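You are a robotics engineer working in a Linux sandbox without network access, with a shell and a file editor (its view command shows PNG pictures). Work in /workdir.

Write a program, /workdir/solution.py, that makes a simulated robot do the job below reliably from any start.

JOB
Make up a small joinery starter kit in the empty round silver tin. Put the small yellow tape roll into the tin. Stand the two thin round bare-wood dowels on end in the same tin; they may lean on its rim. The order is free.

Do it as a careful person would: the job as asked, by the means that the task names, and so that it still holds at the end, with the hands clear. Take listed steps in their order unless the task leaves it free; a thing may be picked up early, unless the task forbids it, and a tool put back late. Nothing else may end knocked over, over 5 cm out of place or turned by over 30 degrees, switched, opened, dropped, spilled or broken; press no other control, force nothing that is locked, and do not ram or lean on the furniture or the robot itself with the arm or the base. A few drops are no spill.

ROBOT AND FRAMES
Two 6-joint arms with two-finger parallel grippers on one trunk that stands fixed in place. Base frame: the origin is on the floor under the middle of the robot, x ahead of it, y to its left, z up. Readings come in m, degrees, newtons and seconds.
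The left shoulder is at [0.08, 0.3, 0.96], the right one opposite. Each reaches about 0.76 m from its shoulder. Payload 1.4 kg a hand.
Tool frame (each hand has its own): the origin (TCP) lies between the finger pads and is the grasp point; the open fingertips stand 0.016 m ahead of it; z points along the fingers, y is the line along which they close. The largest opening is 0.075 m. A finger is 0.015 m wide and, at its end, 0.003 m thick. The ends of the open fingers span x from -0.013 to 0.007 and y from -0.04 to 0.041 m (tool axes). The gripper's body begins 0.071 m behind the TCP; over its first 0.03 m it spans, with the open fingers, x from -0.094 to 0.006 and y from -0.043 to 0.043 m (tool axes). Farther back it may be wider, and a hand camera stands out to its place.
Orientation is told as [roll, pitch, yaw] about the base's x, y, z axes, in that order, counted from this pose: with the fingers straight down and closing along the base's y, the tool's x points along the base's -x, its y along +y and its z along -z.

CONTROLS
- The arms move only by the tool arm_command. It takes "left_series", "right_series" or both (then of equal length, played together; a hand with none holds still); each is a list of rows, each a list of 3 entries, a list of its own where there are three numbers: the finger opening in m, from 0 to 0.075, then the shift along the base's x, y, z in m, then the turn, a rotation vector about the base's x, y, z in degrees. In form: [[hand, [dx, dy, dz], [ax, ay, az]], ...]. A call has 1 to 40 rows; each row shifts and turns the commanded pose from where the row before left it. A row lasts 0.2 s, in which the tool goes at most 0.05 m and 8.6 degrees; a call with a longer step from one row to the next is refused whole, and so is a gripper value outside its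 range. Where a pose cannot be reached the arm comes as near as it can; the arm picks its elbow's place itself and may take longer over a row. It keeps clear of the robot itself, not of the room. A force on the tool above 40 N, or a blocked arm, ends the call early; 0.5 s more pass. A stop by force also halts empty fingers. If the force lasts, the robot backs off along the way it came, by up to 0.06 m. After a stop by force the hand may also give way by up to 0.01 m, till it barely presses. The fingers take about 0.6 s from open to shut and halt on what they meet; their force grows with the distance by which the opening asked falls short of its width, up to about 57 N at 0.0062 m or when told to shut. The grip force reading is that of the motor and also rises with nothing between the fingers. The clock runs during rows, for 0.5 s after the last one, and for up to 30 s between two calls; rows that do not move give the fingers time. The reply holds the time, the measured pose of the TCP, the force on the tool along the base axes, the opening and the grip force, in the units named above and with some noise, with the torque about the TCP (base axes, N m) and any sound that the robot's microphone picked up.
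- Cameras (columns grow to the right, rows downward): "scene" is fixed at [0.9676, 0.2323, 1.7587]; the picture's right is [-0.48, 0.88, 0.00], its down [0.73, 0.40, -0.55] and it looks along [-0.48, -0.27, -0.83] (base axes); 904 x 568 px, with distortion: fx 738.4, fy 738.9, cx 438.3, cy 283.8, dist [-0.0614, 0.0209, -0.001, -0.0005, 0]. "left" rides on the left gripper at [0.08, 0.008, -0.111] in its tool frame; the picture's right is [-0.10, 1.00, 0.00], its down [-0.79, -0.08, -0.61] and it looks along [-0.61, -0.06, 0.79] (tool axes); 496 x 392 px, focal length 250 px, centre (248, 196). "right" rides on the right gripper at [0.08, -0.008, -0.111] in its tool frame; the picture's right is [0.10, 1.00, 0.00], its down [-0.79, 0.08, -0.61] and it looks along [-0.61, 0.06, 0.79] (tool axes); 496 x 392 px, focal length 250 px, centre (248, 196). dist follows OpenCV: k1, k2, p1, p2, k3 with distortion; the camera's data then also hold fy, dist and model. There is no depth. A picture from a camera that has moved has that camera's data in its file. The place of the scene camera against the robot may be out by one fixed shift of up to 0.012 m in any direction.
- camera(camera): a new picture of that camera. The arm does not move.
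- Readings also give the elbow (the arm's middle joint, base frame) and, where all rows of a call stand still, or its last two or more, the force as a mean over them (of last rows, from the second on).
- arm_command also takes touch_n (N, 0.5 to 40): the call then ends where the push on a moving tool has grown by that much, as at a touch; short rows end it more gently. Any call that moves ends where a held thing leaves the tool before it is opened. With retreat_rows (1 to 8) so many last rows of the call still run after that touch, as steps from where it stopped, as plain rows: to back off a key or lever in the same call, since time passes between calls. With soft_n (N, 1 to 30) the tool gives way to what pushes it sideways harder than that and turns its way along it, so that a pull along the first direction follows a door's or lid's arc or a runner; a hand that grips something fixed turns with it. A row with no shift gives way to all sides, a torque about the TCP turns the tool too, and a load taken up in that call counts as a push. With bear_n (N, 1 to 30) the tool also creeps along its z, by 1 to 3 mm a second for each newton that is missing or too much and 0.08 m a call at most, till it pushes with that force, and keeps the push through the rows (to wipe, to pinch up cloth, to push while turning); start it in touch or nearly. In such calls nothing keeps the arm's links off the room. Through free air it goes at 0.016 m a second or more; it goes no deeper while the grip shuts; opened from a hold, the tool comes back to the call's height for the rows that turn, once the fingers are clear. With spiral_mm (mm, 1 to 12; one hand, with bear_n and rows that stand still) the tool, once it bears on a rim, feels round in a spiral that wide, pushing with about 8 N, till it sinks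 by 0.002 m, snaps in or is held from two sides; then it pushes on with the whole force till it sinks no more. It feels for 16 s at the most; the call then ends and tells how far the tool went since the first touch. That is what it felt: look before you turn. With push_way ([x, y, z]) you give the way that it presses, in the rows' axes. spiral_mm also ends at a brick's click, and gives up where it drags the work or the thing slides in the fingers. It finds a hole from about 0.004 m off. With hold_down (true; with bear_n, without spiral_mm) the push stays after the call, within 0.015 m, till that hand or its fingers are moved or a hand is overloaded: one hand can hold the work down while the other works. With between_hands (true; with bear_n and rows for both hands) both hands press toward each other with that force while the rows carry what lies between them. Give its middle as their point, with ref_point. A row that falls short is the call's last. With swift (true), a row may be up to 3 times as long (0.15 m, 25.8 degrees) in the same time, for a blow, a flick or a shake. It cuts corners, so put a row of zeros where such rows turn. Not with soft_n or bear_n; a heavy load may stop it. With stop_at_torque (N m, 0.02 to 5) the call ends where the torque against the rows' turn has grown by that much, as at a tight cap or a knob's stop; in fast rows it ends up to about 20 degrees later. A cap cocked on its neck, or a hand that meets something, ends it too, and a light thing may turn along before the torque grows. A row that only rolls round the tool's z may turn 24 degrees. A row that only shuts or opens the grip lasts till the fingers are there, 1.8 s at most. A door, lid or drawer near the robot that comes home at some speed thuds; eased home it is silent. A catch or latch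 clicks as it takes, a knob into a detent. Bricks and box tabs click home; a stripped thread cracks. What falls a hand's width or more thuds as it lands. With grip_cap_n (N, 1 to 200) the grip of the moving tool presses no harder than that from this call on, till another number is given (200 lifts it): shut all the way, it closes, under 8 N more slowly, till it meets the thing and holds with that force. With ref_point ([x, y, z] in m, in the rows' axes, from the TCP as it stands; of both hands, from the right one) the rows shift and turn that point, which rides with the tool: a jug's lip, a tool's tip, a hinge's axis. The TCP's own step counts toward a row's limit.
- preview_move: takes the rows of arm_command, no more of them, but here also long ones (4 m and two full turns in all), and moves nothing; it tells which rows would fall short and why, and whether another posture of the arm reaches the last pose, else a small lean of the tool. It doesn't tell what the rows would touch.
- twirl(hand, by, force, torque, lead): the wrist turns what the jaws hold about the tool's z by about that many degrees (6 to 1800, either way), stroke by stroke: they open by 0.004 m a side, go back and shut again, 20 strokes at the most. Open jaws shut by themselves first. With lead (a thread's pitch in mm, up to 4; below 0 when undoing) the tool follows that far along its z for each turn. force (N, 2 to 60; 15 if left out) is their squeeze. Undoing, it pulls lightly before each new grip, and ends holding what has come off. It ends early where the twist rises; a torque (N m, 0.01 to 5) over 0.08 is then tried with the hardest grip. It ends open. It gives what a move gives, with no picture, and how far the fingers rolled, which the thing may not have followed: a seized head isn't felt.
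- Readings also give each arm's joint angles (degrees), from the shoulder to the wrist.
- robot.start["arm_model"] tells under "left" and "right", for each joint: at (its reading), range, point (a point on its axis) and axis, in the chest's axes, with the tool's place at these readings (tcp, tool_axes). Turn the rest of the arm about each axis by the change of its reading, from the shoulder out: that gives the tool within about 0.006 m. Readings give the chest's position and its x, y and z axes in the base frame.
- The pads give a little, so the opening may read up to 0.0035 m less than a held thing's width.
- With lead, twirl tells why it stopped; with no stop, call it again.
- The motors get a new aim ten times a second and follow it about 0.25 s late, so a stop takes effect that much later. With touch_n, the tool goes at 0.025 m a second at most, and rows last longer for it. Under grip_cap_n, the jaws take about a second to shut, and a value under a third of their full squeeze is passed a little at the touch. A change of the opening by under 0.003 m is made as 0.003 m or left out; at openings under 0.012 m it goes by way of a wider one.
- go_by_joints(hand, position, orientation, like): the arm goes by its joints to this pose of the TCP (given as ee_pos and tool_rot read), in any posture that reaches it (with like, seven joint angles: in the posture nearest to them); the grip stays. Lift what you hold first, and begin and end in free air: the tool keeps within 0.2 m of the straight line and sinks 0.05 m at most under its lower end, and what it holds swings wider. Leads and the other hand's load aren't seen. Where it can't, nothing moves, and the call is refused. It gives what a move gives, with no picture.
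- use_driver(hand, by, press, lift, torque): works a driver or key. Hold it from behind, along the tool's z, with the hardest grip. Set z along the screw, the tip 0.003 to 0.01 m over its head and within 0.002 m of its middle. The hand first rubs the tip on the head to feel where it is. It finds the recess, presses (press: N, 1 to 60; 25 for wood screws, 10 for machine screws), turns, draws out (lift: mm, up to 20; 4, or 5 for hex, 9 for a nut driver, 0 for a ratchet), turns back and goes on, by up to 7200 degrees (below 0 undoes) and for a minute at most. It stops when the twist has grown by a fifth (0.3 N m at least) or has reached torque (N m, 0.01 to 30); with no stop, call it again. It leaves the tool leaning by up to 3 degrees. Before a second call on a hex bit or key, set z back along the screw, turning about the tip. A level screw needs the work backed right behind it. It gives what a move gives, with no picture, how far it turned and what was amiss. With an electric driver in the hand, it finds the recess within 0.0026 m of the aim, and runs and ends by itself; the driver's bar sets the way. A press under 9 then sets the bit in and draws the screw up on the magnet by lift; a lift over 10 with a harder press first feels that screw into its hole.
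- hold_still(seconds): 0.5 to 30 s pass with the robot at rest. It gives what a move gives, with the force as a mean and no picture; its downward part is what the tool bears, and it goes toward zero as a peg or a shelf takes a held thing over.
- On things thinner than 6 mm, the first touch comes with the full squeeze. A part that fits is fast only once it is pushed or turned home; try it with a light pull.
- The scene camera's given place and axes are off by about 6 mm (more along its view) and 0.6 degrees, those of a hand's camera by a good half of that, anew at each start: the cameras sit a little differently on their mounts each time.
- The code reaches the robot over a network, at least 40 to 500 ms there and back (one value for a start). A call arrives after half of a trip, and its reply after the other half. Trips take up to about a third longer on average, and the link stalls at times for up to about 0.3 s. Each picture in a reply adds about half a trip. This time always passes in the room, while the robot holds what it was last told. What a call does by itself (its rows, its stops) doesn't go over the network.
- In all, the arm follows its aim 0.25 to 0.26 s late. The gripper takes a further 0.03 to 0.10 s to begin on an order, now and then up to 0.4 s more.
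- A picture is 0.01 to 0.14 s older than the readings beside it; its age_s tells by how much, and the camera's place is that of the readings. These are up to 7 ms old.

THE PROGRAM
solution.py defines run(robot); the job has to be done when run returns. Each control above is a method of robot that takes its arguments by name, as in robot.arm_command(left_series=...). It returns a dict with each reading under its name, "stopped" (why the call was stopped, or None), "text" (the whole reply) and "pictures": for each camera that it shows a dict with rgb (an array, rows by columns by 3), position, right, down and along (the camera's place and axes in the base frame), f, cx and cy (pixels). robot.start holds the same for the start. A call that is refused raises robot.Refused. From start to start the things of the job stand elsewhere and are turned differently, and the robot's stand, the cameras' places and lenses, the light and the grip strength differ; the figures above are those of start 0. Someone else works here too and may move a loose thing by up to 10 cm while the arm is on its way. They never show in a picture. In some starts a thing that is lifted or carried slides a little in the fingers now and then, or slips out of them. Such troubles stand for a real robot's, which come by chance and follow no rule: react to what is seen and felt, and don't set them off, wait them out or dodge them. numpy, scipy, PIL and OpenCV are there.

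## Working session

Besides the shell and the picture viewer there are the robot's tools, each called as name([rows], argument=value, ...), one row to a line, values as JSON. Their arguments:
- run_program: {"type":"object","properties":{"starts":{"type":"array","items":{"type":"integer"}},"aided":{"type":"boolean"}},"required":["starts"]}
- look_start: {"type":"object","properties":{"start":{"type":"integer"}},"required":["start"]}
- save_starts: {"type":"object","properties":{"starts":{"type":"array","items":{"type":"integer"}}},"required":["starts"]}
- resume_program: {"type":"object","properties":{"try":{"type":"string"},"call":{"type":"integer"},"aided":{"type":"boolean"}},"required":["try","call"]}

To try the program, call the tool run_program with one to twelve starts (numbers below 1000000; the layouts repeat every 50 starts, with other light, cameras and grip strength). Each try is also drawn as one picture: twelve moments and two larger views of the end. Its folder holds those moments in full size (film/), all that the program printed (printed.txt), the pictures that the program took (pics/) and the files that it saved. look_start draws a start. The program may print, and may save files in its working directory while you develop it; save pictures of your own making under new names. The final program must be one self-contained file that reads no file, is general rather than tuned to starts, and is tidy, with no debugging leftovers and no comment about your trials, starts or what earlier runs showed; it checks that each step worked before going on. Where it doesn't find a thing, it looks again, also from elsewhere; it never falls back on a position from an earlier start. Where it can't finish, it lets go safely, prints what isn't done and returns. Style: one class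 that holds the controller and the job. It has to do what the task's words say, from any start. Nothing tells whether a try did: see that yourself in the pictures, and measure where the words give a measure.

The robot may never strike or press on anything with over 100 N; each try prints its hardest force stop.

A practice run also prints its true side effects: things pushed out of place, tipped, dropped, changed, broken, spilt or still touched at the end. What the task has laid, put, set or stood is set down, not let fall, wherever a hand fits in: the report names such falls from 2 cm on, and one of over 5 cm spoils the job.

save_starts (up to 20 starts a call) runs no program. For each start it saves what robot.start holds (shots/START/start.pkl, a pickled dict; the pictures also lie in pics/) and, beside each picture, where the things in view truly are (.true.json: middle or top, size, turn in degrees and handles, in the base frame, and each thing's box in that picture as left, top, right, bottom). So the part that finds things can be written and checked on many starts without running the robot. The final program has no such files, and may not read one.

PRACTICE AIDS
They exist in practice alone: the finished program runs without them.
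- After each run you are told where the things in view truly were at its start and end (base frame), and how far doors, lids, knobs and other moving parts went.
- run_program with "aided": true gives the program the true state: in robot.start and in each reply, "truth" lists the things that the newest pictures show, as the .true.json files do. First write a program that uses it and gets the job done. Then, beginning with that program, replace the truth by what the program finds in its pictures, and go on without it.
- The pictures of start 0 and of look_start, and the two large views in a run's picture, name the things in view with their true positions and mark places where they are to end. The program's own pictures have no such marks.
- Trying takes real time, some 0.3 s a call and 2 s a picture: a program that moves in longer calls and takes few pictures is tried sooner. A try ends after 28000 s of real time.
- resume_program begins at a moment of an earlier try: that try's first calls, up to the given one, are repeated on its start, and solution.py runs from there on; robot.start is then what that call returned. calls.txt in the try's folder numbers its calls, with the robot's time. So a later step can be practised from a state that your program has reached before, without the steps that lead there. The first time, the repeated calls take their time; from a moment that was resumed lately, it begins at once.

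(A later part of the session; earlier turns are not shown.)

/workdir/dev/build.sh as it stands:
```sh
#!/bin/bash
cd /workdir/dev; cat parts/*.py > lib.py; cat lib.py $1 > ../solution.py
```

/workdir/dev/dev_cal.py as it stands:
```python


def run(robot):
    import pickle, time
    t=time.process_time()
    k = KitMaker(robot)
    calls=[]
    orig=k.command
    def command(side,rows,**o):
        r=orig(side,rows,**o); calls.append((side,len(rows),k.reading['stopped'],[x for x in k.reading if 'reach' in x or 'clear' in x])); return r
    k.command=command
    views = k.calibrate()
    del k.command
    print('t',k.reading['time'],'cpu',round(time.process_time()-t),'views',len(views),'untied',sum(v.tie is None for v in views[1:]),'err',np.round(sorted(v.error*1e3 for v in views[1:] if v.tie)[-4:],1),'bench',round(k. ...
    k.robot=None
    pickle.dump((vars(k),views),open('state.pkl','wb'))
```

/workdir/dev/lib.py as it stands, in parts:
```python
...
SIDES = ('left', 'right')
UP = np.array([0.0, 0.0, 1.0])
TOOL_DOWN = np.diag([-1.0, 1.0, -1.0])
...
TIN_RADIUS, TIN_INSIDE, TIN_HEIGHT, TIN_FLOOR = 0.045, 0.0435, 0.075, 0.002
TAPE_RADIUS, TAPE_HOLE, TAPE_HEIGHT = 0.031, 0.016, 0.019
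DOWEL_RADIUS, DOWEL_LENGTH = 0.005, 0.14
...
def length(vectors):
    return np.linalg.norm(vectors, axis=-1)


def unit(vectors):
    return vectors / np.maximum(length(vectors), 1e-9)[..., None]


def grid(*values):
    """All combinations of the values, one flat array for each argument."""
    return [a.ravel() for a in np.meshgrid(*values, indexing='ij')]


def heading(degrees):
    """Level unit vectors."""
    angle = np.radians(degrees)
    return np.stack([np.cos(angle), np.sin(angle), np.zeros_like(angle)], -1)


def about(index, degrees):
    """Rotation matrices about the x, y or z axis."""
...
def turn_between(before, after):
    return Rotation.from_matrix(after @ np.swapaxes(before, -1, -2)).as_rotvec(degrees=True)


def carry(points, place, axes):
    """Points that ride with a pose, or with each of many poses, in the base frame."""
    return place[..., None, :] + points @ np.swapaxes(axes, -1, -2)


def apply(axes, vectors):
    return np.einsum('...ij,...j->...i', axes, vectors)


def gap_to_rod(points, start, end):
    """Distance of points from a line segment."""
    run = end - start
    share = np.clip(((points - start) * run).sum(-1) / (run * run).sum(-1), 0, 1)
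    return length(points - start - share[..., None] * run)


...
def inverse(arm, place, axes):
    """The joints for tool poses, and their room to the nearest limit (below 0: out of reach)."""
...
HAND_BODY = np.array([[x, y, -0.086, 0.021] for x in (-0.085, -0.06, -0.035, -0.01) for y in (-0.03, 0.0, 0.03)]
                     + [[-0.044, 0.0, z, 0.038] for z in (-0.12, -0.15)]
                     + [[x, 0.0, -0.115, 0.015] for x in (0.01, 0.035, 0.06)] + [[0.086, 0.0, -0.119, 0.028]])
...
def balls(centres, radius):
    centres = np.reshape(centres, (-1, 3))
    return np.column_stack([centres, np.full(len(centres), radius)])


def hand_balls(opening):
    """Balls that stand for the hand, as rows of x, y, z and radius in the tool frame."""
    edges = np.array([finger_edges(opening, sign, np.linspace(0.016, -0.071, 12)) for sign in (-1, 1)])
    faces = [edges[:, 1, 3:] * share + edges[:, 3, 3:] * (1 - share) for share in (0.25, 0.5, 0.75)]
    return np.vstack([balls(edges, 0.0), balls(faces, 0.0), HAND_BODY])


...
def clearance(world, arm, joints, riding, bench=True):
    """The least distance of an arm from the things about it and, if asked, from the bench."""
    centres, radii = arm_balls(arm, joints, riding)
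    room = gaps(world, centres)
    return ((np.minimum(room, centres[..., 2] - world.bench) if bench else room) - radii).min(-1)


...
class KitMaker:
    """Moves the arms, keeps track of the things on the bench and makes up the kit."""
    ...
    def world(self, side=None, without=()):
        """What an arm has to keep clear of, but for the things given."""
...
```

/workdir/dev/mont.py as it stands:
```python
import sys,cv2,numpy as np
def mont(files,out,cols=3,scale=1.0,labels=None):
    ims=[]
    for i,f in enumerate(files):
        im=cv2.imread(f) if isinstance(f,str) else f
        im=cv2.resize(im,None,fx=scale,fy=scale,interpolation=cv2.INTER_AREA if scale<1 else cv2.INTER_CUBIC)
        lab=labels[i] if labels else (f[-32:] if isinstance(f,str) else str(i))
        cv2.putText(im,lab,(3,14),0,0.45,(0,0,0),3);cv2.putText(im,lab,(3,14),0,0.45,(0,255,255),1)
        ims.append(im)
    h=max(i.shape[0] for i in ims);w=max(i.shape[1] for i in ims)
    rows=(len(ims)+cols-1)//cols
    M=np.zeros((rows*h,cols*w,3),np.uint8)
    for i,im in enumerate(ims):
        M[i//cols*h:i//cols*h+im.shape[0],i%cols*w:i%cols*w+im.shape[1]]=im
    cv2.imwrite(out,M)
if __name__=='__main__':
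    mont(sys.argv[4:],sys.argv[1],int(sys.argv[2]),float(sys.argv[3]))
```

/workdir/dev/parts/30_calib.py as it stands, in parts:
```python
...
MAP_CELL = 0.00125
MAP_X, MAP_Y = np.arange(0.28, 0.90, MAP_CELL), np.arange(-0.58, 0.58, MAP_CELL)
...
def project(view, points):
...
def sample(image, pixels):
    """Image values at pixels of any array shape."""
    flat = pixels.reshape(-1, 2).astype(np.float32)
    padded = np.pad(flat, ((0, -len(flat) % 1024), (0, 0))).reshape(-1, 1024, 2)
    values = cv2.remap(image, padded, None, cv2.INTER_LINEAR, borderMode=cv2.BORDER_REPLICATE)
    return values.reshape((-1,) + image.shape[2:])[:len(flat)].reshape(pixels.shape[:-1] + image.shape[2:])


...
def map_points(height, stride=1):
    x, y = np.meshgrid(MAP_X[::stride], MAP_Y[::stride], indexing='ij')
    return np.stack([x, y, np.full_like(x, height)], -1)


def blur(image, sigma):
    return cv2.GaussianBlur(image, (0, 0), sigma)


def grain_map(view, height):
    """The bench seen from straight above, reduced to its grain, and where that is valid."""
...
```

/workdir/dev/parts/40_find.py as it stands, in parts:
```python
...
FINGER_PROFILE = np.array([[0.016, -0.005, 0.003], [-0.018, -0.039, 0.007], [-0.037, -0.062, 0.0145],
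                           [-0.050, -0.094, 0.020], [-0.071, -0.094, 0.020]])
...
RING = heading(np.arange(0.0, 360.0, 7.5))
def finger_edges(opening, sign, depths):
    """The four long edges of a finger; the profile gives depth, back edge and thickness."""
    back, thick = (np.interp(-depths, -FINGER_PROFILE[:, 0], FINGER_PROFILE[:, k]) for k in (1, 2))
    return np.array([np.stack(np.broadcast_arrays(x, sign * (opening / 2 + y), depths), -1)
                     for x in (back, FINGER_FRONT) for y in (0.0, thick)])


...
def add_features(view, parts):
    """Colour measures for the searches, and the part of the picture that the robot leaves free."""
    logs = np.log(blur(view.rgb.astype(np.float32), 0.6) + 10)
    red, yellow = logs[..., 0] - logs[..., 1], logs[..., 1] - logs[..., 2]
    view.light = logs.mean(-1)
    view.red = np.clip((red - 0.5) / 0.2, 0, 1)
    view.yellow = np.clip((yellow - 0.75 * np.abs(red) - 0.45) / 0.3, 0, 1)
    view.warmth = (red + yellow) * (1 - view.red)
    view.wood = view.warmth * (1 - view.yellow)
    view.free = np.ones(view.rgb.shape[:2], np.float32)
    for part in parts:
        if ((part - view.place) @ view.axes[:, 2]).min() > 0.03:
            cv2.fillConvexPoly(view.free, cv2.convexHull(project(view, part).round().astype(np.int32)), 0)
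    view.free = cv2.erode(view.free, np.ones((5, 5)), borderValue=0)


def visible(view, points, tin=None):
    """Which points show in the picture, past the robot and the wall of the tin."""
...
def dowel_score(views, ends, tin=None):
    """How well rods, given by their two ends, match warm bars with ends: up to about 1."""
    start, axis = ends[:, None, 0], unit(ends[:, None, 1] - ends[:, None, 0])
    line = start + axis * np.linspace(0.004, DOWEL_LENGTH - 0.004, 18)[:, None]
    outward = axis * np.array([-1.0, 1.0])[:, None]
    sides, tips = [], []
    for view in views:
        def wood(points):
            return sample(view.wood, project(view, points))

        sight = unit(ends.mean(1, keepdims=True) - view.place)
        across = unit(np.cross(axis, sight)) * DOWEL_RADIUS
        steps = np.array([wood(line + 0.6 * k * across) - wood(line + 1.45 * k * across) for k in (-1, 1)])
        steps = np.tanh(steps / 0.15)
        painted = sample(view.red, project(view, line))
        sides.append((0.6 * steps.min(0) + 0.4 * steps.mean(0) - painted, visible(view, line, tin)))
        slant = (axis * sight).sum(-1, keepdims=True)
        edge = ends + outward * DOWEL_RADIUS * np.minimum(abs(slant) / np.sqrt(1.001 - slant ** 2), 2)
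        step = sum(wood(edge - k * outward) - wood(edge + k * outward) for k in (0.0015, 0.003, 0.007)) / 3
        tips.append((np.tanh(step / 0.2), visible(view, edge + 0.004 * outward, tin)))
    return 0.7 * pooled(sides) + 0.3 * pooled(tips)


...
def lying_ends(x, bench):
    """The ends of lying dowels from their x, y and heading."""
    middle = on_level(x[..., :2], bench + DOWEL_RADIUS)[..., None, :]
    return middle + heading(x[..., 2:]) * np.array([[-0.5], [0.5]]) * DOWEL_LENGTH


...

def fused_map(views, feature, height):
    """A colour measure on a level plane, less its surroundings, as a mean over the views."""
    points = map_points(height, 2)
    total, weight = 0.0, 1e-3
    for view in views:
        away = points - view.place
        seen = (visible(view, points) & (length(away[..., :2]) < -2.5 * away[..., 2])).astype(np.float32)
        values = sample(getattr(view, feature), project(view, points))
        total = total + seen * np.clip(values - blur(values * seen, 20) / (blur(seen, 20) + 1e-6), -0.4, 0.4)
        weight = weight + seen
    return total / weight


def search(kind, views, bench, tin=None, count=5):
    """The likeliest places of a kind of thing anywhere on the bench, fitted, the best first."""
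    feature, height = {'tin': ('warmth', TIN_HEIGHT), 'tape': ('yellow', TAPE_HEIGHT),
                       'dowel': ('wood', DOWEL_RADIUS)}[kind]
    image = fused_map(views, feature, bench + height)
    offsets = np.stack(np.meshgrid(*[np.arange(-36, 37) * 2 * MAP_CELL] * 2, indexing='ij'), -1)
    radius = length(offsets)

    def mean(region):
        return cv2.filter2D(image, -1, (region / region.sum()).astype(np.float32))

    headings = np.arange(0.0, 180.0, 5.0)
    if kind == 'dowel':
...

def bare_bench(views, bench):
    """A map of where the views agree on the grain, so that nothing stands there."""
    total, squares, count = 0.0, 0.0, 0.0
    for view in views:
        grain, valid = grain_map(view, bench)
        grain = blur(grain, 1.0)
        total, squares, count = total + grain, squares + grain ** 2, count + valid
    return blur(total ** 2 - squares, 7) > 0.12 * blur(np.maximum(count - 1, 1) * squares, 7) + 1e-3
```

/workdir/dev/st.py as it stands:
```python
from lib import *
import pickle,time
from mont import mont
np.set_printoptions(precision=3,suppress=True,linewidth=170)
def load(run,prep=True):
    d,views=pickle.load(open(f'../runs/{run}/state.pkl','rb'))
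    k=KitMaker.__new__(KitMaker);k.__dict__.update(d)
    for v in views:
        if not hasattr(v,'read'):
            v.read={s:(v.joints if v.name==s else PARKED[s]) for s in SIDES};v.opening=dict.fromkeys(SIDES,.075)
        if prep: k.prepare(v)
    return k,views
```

View /workdir/dev/m1.png

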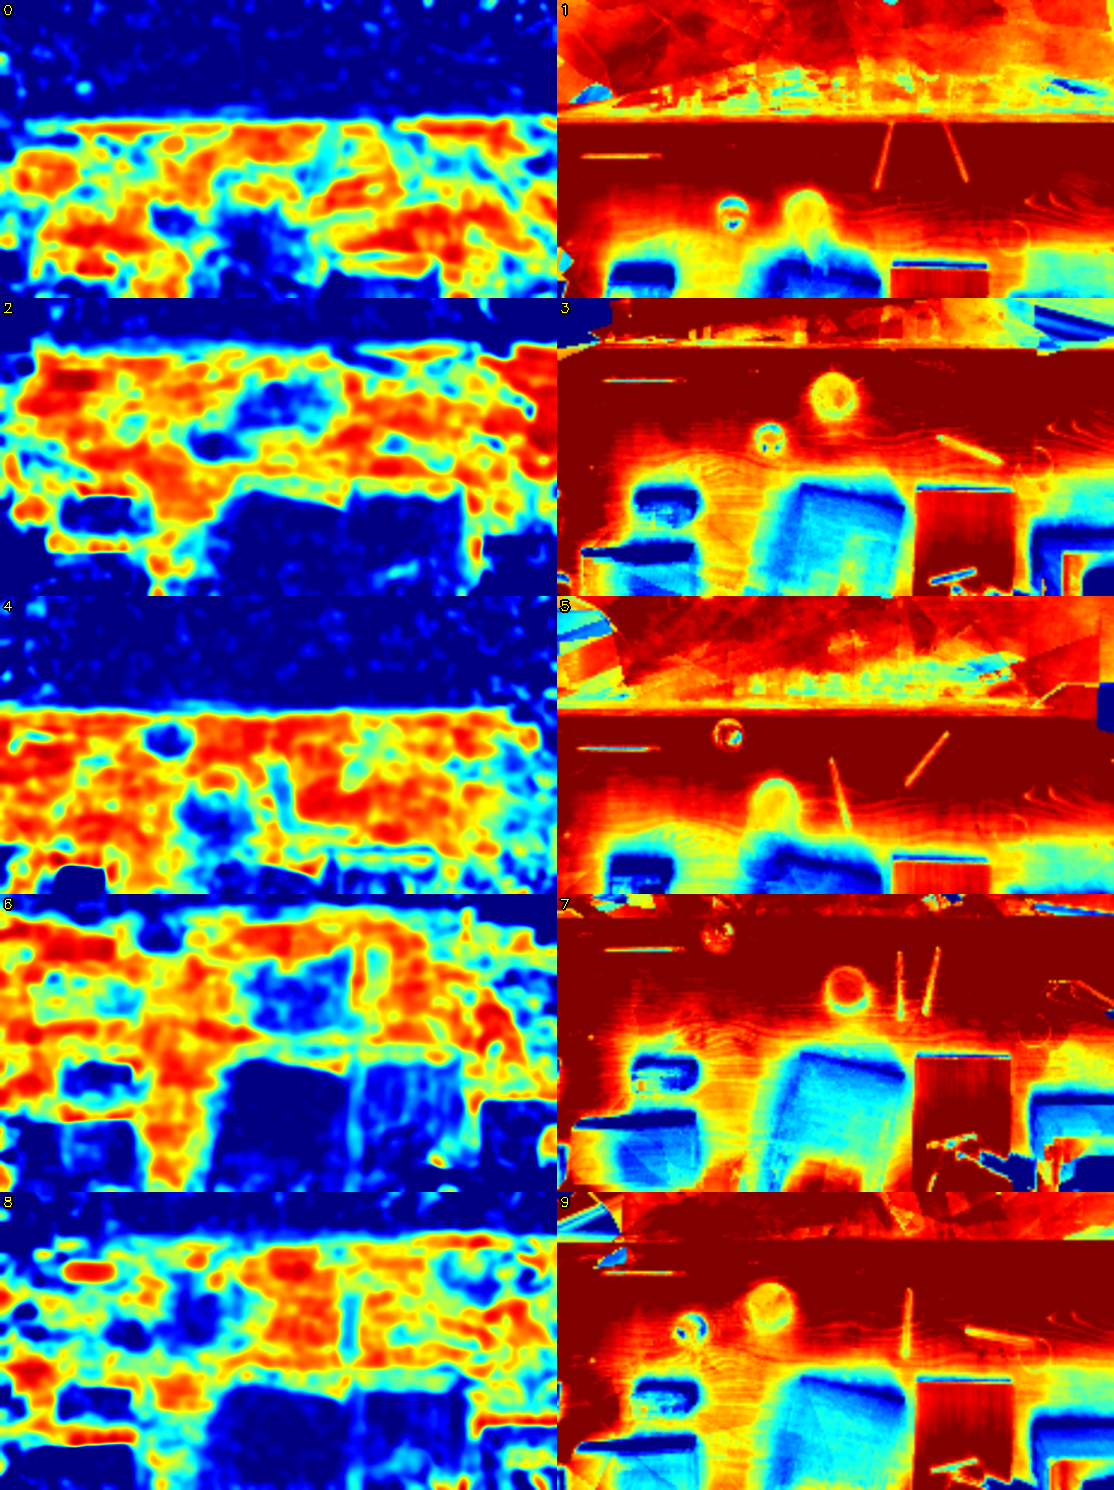

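```bash
cd /workdir/dev; python3 - <<'E'
p='parts/40_find.py';s=open(p).read()
s=s.replace("view.red = np.clip((red - 0.5) / 0.2, 0, 1)","view.red = np.maximum(red - yellow, -0.3)")
s=s.replace("view.warmth = (red + yellow) * (1 - view.red)","view.warmth = red + yellow")
s=s.replace("""        def wood(points):
            return sample(view.wood, project(view, points))
""","""        def wood(points, image=view.wood):
            return sample(image, project(view, points))
""")
s=s.replace("painted = sample(view.red, project(view, line))\n","redder = wood(line, view.red) - np.maximum(*[wood(line + k * across, view.red) for k in (-2, 2)])\n        painted = np.clip((redder - 0.07) / 0.1, 0, 1)\n")
s=s.replace("""def fused_map(views, feature, height):""","""def fused_map(views, feature, height, tin):""")
s=s.replace("total, weight = 0.0, 1e-3\n","total, weight = 0.0, 1.0\n").replace("seen = (visible(view, points) & (length(away[..., :2]) < -2.5","seen = (visible(view, points, tin) & (length(away[..., :2]) < -2.5")
s=s.replace("fused_map(views, feature, bench + height)","fused_map(views, feature, bench + height, tin)")
a=s.index('def bare_bench')
s=s[:a]+'''def find_edge(views, bench):
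    """The x of the bench's front edge: from there on the views agree on the grain."""
    total, squares, count = 0.0, 0.0, 0.0
    for view in views:
        grain, valid = grain_map(view, bench)
        grain = blur(grain, 1.0)
        total, squares, count = total + grain, squares + grain ** 2, count + valid
    agreement = blur(total ** 2 - squares, 4) / (blur(np.maximum(count - 1, 1) * squares, 4) + 1e-3)
    return MAP_X[np.argmax(np.median(agreement[:, abs(MAP_Y) < 0.4], axis=1) > 0.3)]


def find_clutter(views, bench, edge, known):
    """A map of the distance to where no views see the light bench top, but for known rods."""
    points, shades = map_points(bench, 4), []
    for view in views:
        away = points - view.place
        seen = visible(view, points) & (length(away[..., :2]) < -2.2 * away[..., 2])
        if seen.any():
            light = sample(view.light, project(view, points))
            shades.append(np.where(seen, light - np.percentile(light[seen], 75), -9.0))
    shades = np.sort(shades, axis=0)
    shade = np.take_along_axis(shades, -1 - (shades > -9).sum(0, keepdims=True) // 3, 0)[0]
    dark = (shade < -0.6) & (points[..., 0] > edge + 0.05)
    for start, end, radius in known:
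        dark &= gap_to_rod(points[..., :2], start[:2], end[:2] + 1e-6) > radius + 0.02
    dark = cv2.morphologyEx(dark.astype(np.uint8), cv2.MORPH_OPEN, np.ones((5, 5)))
    outside, inside = (cv2.distanceTransform(mask, cv2.DIST_L2, 5) for mask in (1 - dark, dark))
    return cv2.resize(outside - inside, (len(MAP_Y), len(MAP_X))) * 4 * MAP_CELL


'''
open(p,'w').write(s)
E
cat > parts/55_grasp.py <<'E'
# ---------------------------------------------------------------- ways to take and to set down

HOVER = 0.1
PAD = np.array([0.001, 0.0, 0.016])


def rest_on(axes, spots, opening, level):
    """Tool places with the pads about the spots and the lowest fingertip corner at the level."""
    corners = np.concatenate([finger_edges(opening, sign, FINGER_PROFILE[:2, 0]) for sign in (-1, 1)]).reshape(-1, 3)
    place = spots - axes @ PAD
    rise = level - carry(corners, place, axes)[..., 2].min(-1)
    return place + axes[..., 2] * (rise / axes[..., 2, 2])[..., None]


def reach_cost(arm, place, axes, rise):
    """The cost of coming down on poses from above: infinite out of reach, rising near the limits."""
    room = np.minimum(inverse(arm, place, axes)[1], inverse(arm, place + rise * UP, axes)[1])
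    return np.where(room > 3, np.clip(1 - room / 20, 0, 1) ** 2 * 3, np.inf)


def room_cost(world, arm, place, axes, riding, bench=True):
    """The cost of coming down on poses near other things: infinite at a touch."""
    joints = inverse(arm, place[:, None] + np.array([[0.0], [0.04]]) * UP, axes[:, None])[0]
    room = clearance(world, arm, joints, riding, bench).min(-1)
    return np.where(room > 0.003, np.clip(1 - room / 0.025, 0, 1) ** 2 * 5, np.inf)


def ranked(world, arm, place, axes, cost, riding, rise=HOVER, bench=True, count=300):
    """Indices and full costs of the usable poses among the cheapest, the best first."""
    cost = cost + reach_cost(arm, place, axes, rise)
    best = np.argsort(cost)[:min(count, np.isfinite(cost).sum())]
    if not len(best):
        return []
    cost = cost[best] + room_cost(world, arm, place[best], axes[best], riding, bench)
    return [(best[k], cost[k]) for k in np.argsort(cost) if np.isfinite(cost[k])]


def tape_grasps(world, arm, centre):
    """Ways to take the roll by its wall, one finger in the hole."""
    yaw, pitch, lean, inner = grid(np.arange(0.0, 360, 10), [0.0, 12, 22, 32, 42], [-10.0, 0, 10], [-1, 1])
    axes = about(2, yaw) @ about(0, lean) @ about(1, -pitch) @ TOOL_DOWN
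    spots = centre + heading(yaw + 90 * inner) * (TAPE_RADIUS + TAPE_HOLE - 0.003) / 2
    place = rest_on(axes, spots, TAPE_RADIUS - TAPE_HOLE, world.bench + 0.005)
    cost = ((pitch - 22) / 15) ** 2 + (lean / 7) ** 2
    return [Record(place=place[k], axes=axes[k], cost=value,
                   held=np.array([centre - place[k], UP]) @ axes[k])
            for k, value in ranked(world, arm, place, axes, cost, hand_balls(0.04), bench=False)]


def tape_balls(held):
    """Points on the two outer edges of a roll, given by its middle and its axis."""
    first = unit(np.cross(held[1], [0.0, 1.0, 0.01]))
    ring = held[0] + TAPE_RADIUS * (RING[::2, :1] * first + RING[::2, 1:2] * np.cross(held[1], first))
    return balls([ring + k * TAPE_HEIGHT * held[1] for k in (-0.5, 0.5)], 0.0)


def tape_setting(world, arm, tin, held, opening, near=None):
    """The best pose for letting the roll go: deep in the tin, with the fingers off its wall."""
    hand, roll = hand_balls(opening), tape_balls(held)
    points = np.vstack([hand[hand[:, 3] == 0, :3], roll[:, :3]])
    tip, pitch, above = grid(np.arange(-30.0, 31, 5), np.arange(-10.0, 61, 5), [0.0, 0.006, 0.012, 0.02])
    axes = about(0, tip) @ about(1, -pitch) @ TOOL_DOWN
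    cloud = points @ np.swapaxes(axes, 1, 2)
    place = (TIN_FLOOR + above - cloud[:, -len(roll):, 2].min(-1))[:, None] * UP - (axes @ held[0]) * [1, 1, 0]
    for step in np.geomspace(0.004, 0.0003, 24):
        placed = cloud + place[:, None]
        room = np.maximum(TIN_INSIDE - length(placed[..., :2]), placed[..., 2] - TIN_HEIGHT)
        place -= step * unit(placed[np.arange(len(place)), room.argmin(-1)] * [1, 1, 0])
    room, fall = room.min(-1), (place + axes @ held[0])[:, 2] - TIN_FLOOR - TAPE_HEIGHT / 2
    cost = np.where(room > 0, (fall / 0.012) ** 2 + np.clip(1 - room / 0.008, 0, 1) ** 2 * 12 + above / 0.01, np.inf)
    which, yaw = grid(np.argsort(cost)[:150], np.arange(0.0, 360, 10))
    place, axes, cost = tin + apply(about(2, yaw), place[which]), about(2, yaw) @ axes[which], cost[which]
    if near is not None:
        cost = cost + length(turn_between(near, axes)) / 40
    for k, value in ranked(world, arm, place, axes, cost, hand, TIN_HEIGHT + 0.025, count=100)[:1]:
        return Record(place=place[k], axes=axes[k], cost=value, fall=fall[which[k]], room=room[which[k]],
                      above=above[which[k]])
    return None


def dowel_grasps(world, arm, ends, distances=(0.105, 0.115, 0.125)):
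    """Ways to take a lying dowel at given distances from one end, which is to be its foot."""
    end, flip, pitch, lean, distance = grid([0, 1], [0.0, 180], np.arange(-16.0, 41, 8), np.arange(-21.0, 22, 7), distances)
    foot, along = ends[end], unit(ends[1 - end] - ends[end])
    yaw = np.degrees(np.arctan2(along[:, 1], along[:, 0])) + flip
    axes = about(2, yaw) @ about(0, lean) @ about(1, -pitch) @ TOOL_DOWN
    place = rest_on(axes, foot + distance[:, None] * along, 2 * DOWEL_RADIUS, world.bench)
    cost = ((pitch - 10) / 28) ** 2 + (lean / 12) ** 2
    body = hand_balls(0.03)[hand_balls(0.03)[:, 2] < -0.03]
    low = (carry(body[:, :3], place, axes)[..., 2] - body[:, 3]).min(-1) - world.bench
    cost += np.where(low > 0.005, np.clip(1 - low / 0.02, 0, 1) ** 2 * 3, np.inf)
    return [Record(place=place[k], axes=axes[k], cost=value,
                   held=(np.array([foot[k], foot[k] + DOWEL_LENGTH * along[k]]) - place[k]) @ axes[k])
            for k, value in ranked(world, arm, place, axes, cost, hand_balls(0.03), bench=False, count=500)]


def dowel_balls(ends):
    return balls(np.linspace(ends[0], ends[1], 15), DOWEL_RADIUS)


def dowel_footings(tin, hole, standing):
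    """For each way of leaning, the best place for a foot in the hole, and its cost."""
    lean, yaw = grid([7.0, 14, 21, 27], np.arange(0.0, 360, 15))
    frames = about(2, yaw) @ about(1, lean)
    feet = np.vstack([np.zeros(3)] + [radius * RING[::3] for radius in (0.003, 0.006, 0.009)])
    heights = np.linspace(0, DOWEL_LENGTH, 29)
    feet = hole + feet
    rods = feet[:, None] + frames[:, None, None, :, 2] * heights[:, None]
    level = rods[..., 2] - tin[2]
    entry = TAPE_HOLE - DOWEL_RADIUS - length(feet - hole)
    side = np.where(level < TAPE_HEIGHT + 0.004, TAPE_HOLE - length((rods - hole)[..., :2]), 1).min(-1) - DOWEL_RADIUS
    rim = np.where(level < TIN_HEIGHT + 0.003, TIN_INSIDE - length((rods - tin)[..., :2]), 1).min(-1) - DOWEL_RADIUS
    cost = (np.clip(1 - entry / 0.008, 0, 9) ** 2 * 4 + np.clip(1 - side / 0.004, 0, 9) ** 2
            + np.clip(1 - rim / 0.006, 0, 9) ** 2 * 2 + rim / 0.02)
    for other in standing:
        swept = rods[..., None, :] + np.linspace(0, 0.1, 11)[:, None] * UP
        apart = gap_to_rod(swept, *other).min((-1, -2)) - 2 * DOWEL_RADIUS
        cost = cost + np.clip(1 - apart / 0.005, 0, 9) ** 2 * 2
    return Record(frames=frames, feet=feet[cost.argmin(-1)], cost=cost.min(-1))


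def dowel_setting(world, arm, tin, footings, held, near=None, count=150):
    """The best pose for standing a held dowel in the tin."""
    along = unit(held[1] - held[0])
    first = unit(np.cross([0.0, 1.0, 0.0], along))
    spins = about(2, np.arange(0.0, 360, 12)) @ np.array([first, np.cross(along, first), along])
    which, spin = grid(np.arange(len(footings.cost)), np.arange(len(spins)))
    axes = footings.frames[which] @ spins[spin]
    place, cost = footings.feet[which] - axes @ held[0], footings.cost[which]
    low = (place[:, 2:] + axes[:, 2] @ HAND_BODY[:, :3].T - HAND_BODY[:, 3]).min(-1) - world.bench
    cost = np.where(low > 0.005, cost, np.inf)
    if near is not None:
        cost = cost + length(turn_between(near, axes)) / 25
    for k, value in ranked(world, arm, place, axes, cost, hand_balls(0.025), TIN_HEIGHT + 0.02, count=count)[:1]:
        return Record(place=place[k], axes=axes[k], cost=value)
    return None


E
./build.sh dev_cal.py
cat > t8.py <<'E'
from st import *
import json,glob,sys
def layout(s):
    d={}
    for f in glob.glob(f'../shots/{s}/pics/*.true.json'):
        t=json.load(open(f));t=t if isinstance(t,list) else t.get('things',t)
        for e in t: d[(e['name'],tuple(np.round(e.get('centre',e.get('top')),3)))]=e
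    st=pickle.load(open(f'../shots/{s}/start.pkl','rb'));k=KitMaker(Record(start=st))
    for (n,c),e in d.items():
        c=np.array(c)
        if 'tin' in n.split(): k.tin=np.r_[c[:2],.88]
        elif 'tape' in n: k.tape=c
        elif 'dowel' in n: k.lying.append(lying_ends(np.r_[c[:2],e['yaw']],.88))
        elif 'pencil' in n: k.edge=c[0]-.08
    k.clutter=np.broadcast_to((k.edge+.25-MAP_X)[:,None],k.clutter.shape).astype(np.float32).copy()
    return k
def desc(arm,p):
    return inverse(arm,p.place,p.axes)[0].round().astype(int).tolist()
if __name__=='__main__':
  for s in range(20):
    k=layout(s);t=time.time()
    arm=k.arms['right'];G=tape_grasps(k.world(None,[k.tape]),arm,k.tape)
    P=tape_setting(k.world(None,[k.tape,k.tin]),arm,k.tin,G[0].held,.026) if G else None
    print(s,'tape',len(G),'%.1f'%G[0].cost if G else '',P and 'cost %.1f fall %.0f room %.1f'%(P.cost,P.fall*1e3,P.room*1e3),'%.1fs'%(time.time()-t),end=' | ')
    F=dowel_footings(k.tin,k.tin+[0,0,TIN_FLOOR],[])
    for d in k.lying:
        for side in SIDES:
            t=time.time();arm=k.arms[side];G=dowel_grasps(k.world(None,[d]),arm,d);best=None;seen=set()
            for g in G:
                key=tuple(np.round(g.held[0]*50))
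                if key in seen: continue
                seen.add(key)
                if best and g.cost>best[0]: break
                P=dowel_setting(k.world(None,[d,k.tape]),arm,k.tin,F,g.held)
                if P and (best is None or g.cost+P.cost<best[0]): best=(g.cost+P.cost,g,P)
            print(side[0],len(G),'%.1f+%.1f%s'%(best[1].cost,best[2].cost,'cw'[int(best[1].held[0,0]<0)]) if best else '-',end=' ')
        print('|',end=' ')
    print('%.1fs'%(time.time()-t))
E
time python3 t8.py
```

```text
0 tape 0  None 0.0s | l 86 - r 0 - | l 47 - r 0 - | 0.0s
1 tape 82 1.8 cost 2.2 fall 14 room 6.0 0.1s | l 51 2.2+0.5w r 0 - | l 318 0.6+0.5c r 36 0.7+0.5w | 0.0s
2 tape 221 0.4 cost 3.5 fall 17 room 5.7 0.2s | l 251 0.5+0.5c r 0 - | l 105 1.9+0.5c r 0 - | 0.0s
3 tape 153 0.4 None 0.1s | l 46 - r 0 - | l 0 - r 0 - | 0.0s
4 tape 300 0.0 cost 3.1 fall 16 room 6.0 0.1s | l 56 1.5+0.5w r 0 - | l 0 - r 4 4.5+0.5w | 0.0s
5 tape 20 2.9 None 0.1s | l 38 0.6+1.0w r 0 - | l 82 0.8+1.0w r 14 4.0+0.5c | 0.0s
6 tape 300 0.0 cost 4.5 fall 16 room 5.3 0.2s | l 148 0.2+0.7w r 0 - | l 120 0.3+0.7w r 15 2.0+0.5w | 0.0s
7 tape 277 0.0 cost 2.7 fall 14 room 6.0 0.1s | l 196 0.3+0.7w r 38 0.7+0.5w | l 34 1.0+0.5w r 0 - | 0.0s
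8 tape 300 0.0 cost 12.1 fall 34 room 5.0 0.1s | l 93 0.7+0.6w r 0 - | l 2 7.1+0.5w r 0 - | 0.0s
9 tape 83 2.1 cost 6.4 fall 24 room 5.9 0.1s | l 153 0.6+0.7w r 0 - | l 21 2.4+0.5w r 0 - | 0.0s
10 tape 5 5.0 cost 1.7 fall 15 room 8.7 0.1s | l 187 0.9+0.5c r 0 - | l 0 - r 1 6.2+0.5w | 0.0s
11 tape 300 0.0 cost 4.8 fall 16 room 5.3 0.2s | l 64 0.6+0.7w r 1 5.7+0.5w | l 172 0.6+0.6w r 54 0.6+0.5w | 0.0s
12 tape 100 0.9 cost 2.8 fall 10 room 5.0 0.1s | l 189 0.2+0.7w r 0 - | l 10 3.8+0.5c r 0 - | 0.0s
13 tape 175 0.7 cost 2.6 fall 10 room 4.9 0.2s | l 251 0.7+0.5c r 0 - | l 135 0.2+0.7w r 8 4.5+5.1w | 0.0s
14 tape 207 0.4 cost 2.6 fall 10 room 5.0 0.2s | l 83 0.3+0.7w r 0 - | l 75 0.2+0.7w r 2 4.4+0.5w | 0.0s
15 tape 114 0.4 cost 3.6 fall 17 room 5.6 0.1s | l 130 2.5+0.5c r 0 - | l 44 0.9+1.2w r 0 - | 0.0s
16 tape 116 1.4 cost 2.6 fall 10 room 4.9 0.1s | l 99 2.6+0.5c r 0 - | l 76 0.2+1.1w r 0 - | 0.0s
17 tape 13 3.9 cost 10.8 fall 26 room 3.6 0.1s | l 132 0.2+2.8w r 0 - | l 81 0.6+1.9w r 0 - | 0.0s
18 tape 135 0.4 cost 7.8 fall 27 room 7.5 0.1s | l 89 0.5+0.8w r 1 4.8+0.5w | l 51 0.6+0.8w r 4 3.1+0.5w | 0.0s
19 tape 132 1.4 cost 5.6 fall 19 room 4.7 0.2s | l 121 0.2+0.7w r 0 - | l 114 0.2+0.7w r 8 4.2+0.5w | 0.0s
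real	0m6.511s
user	0m6.500s
sys	0m0.168s
```

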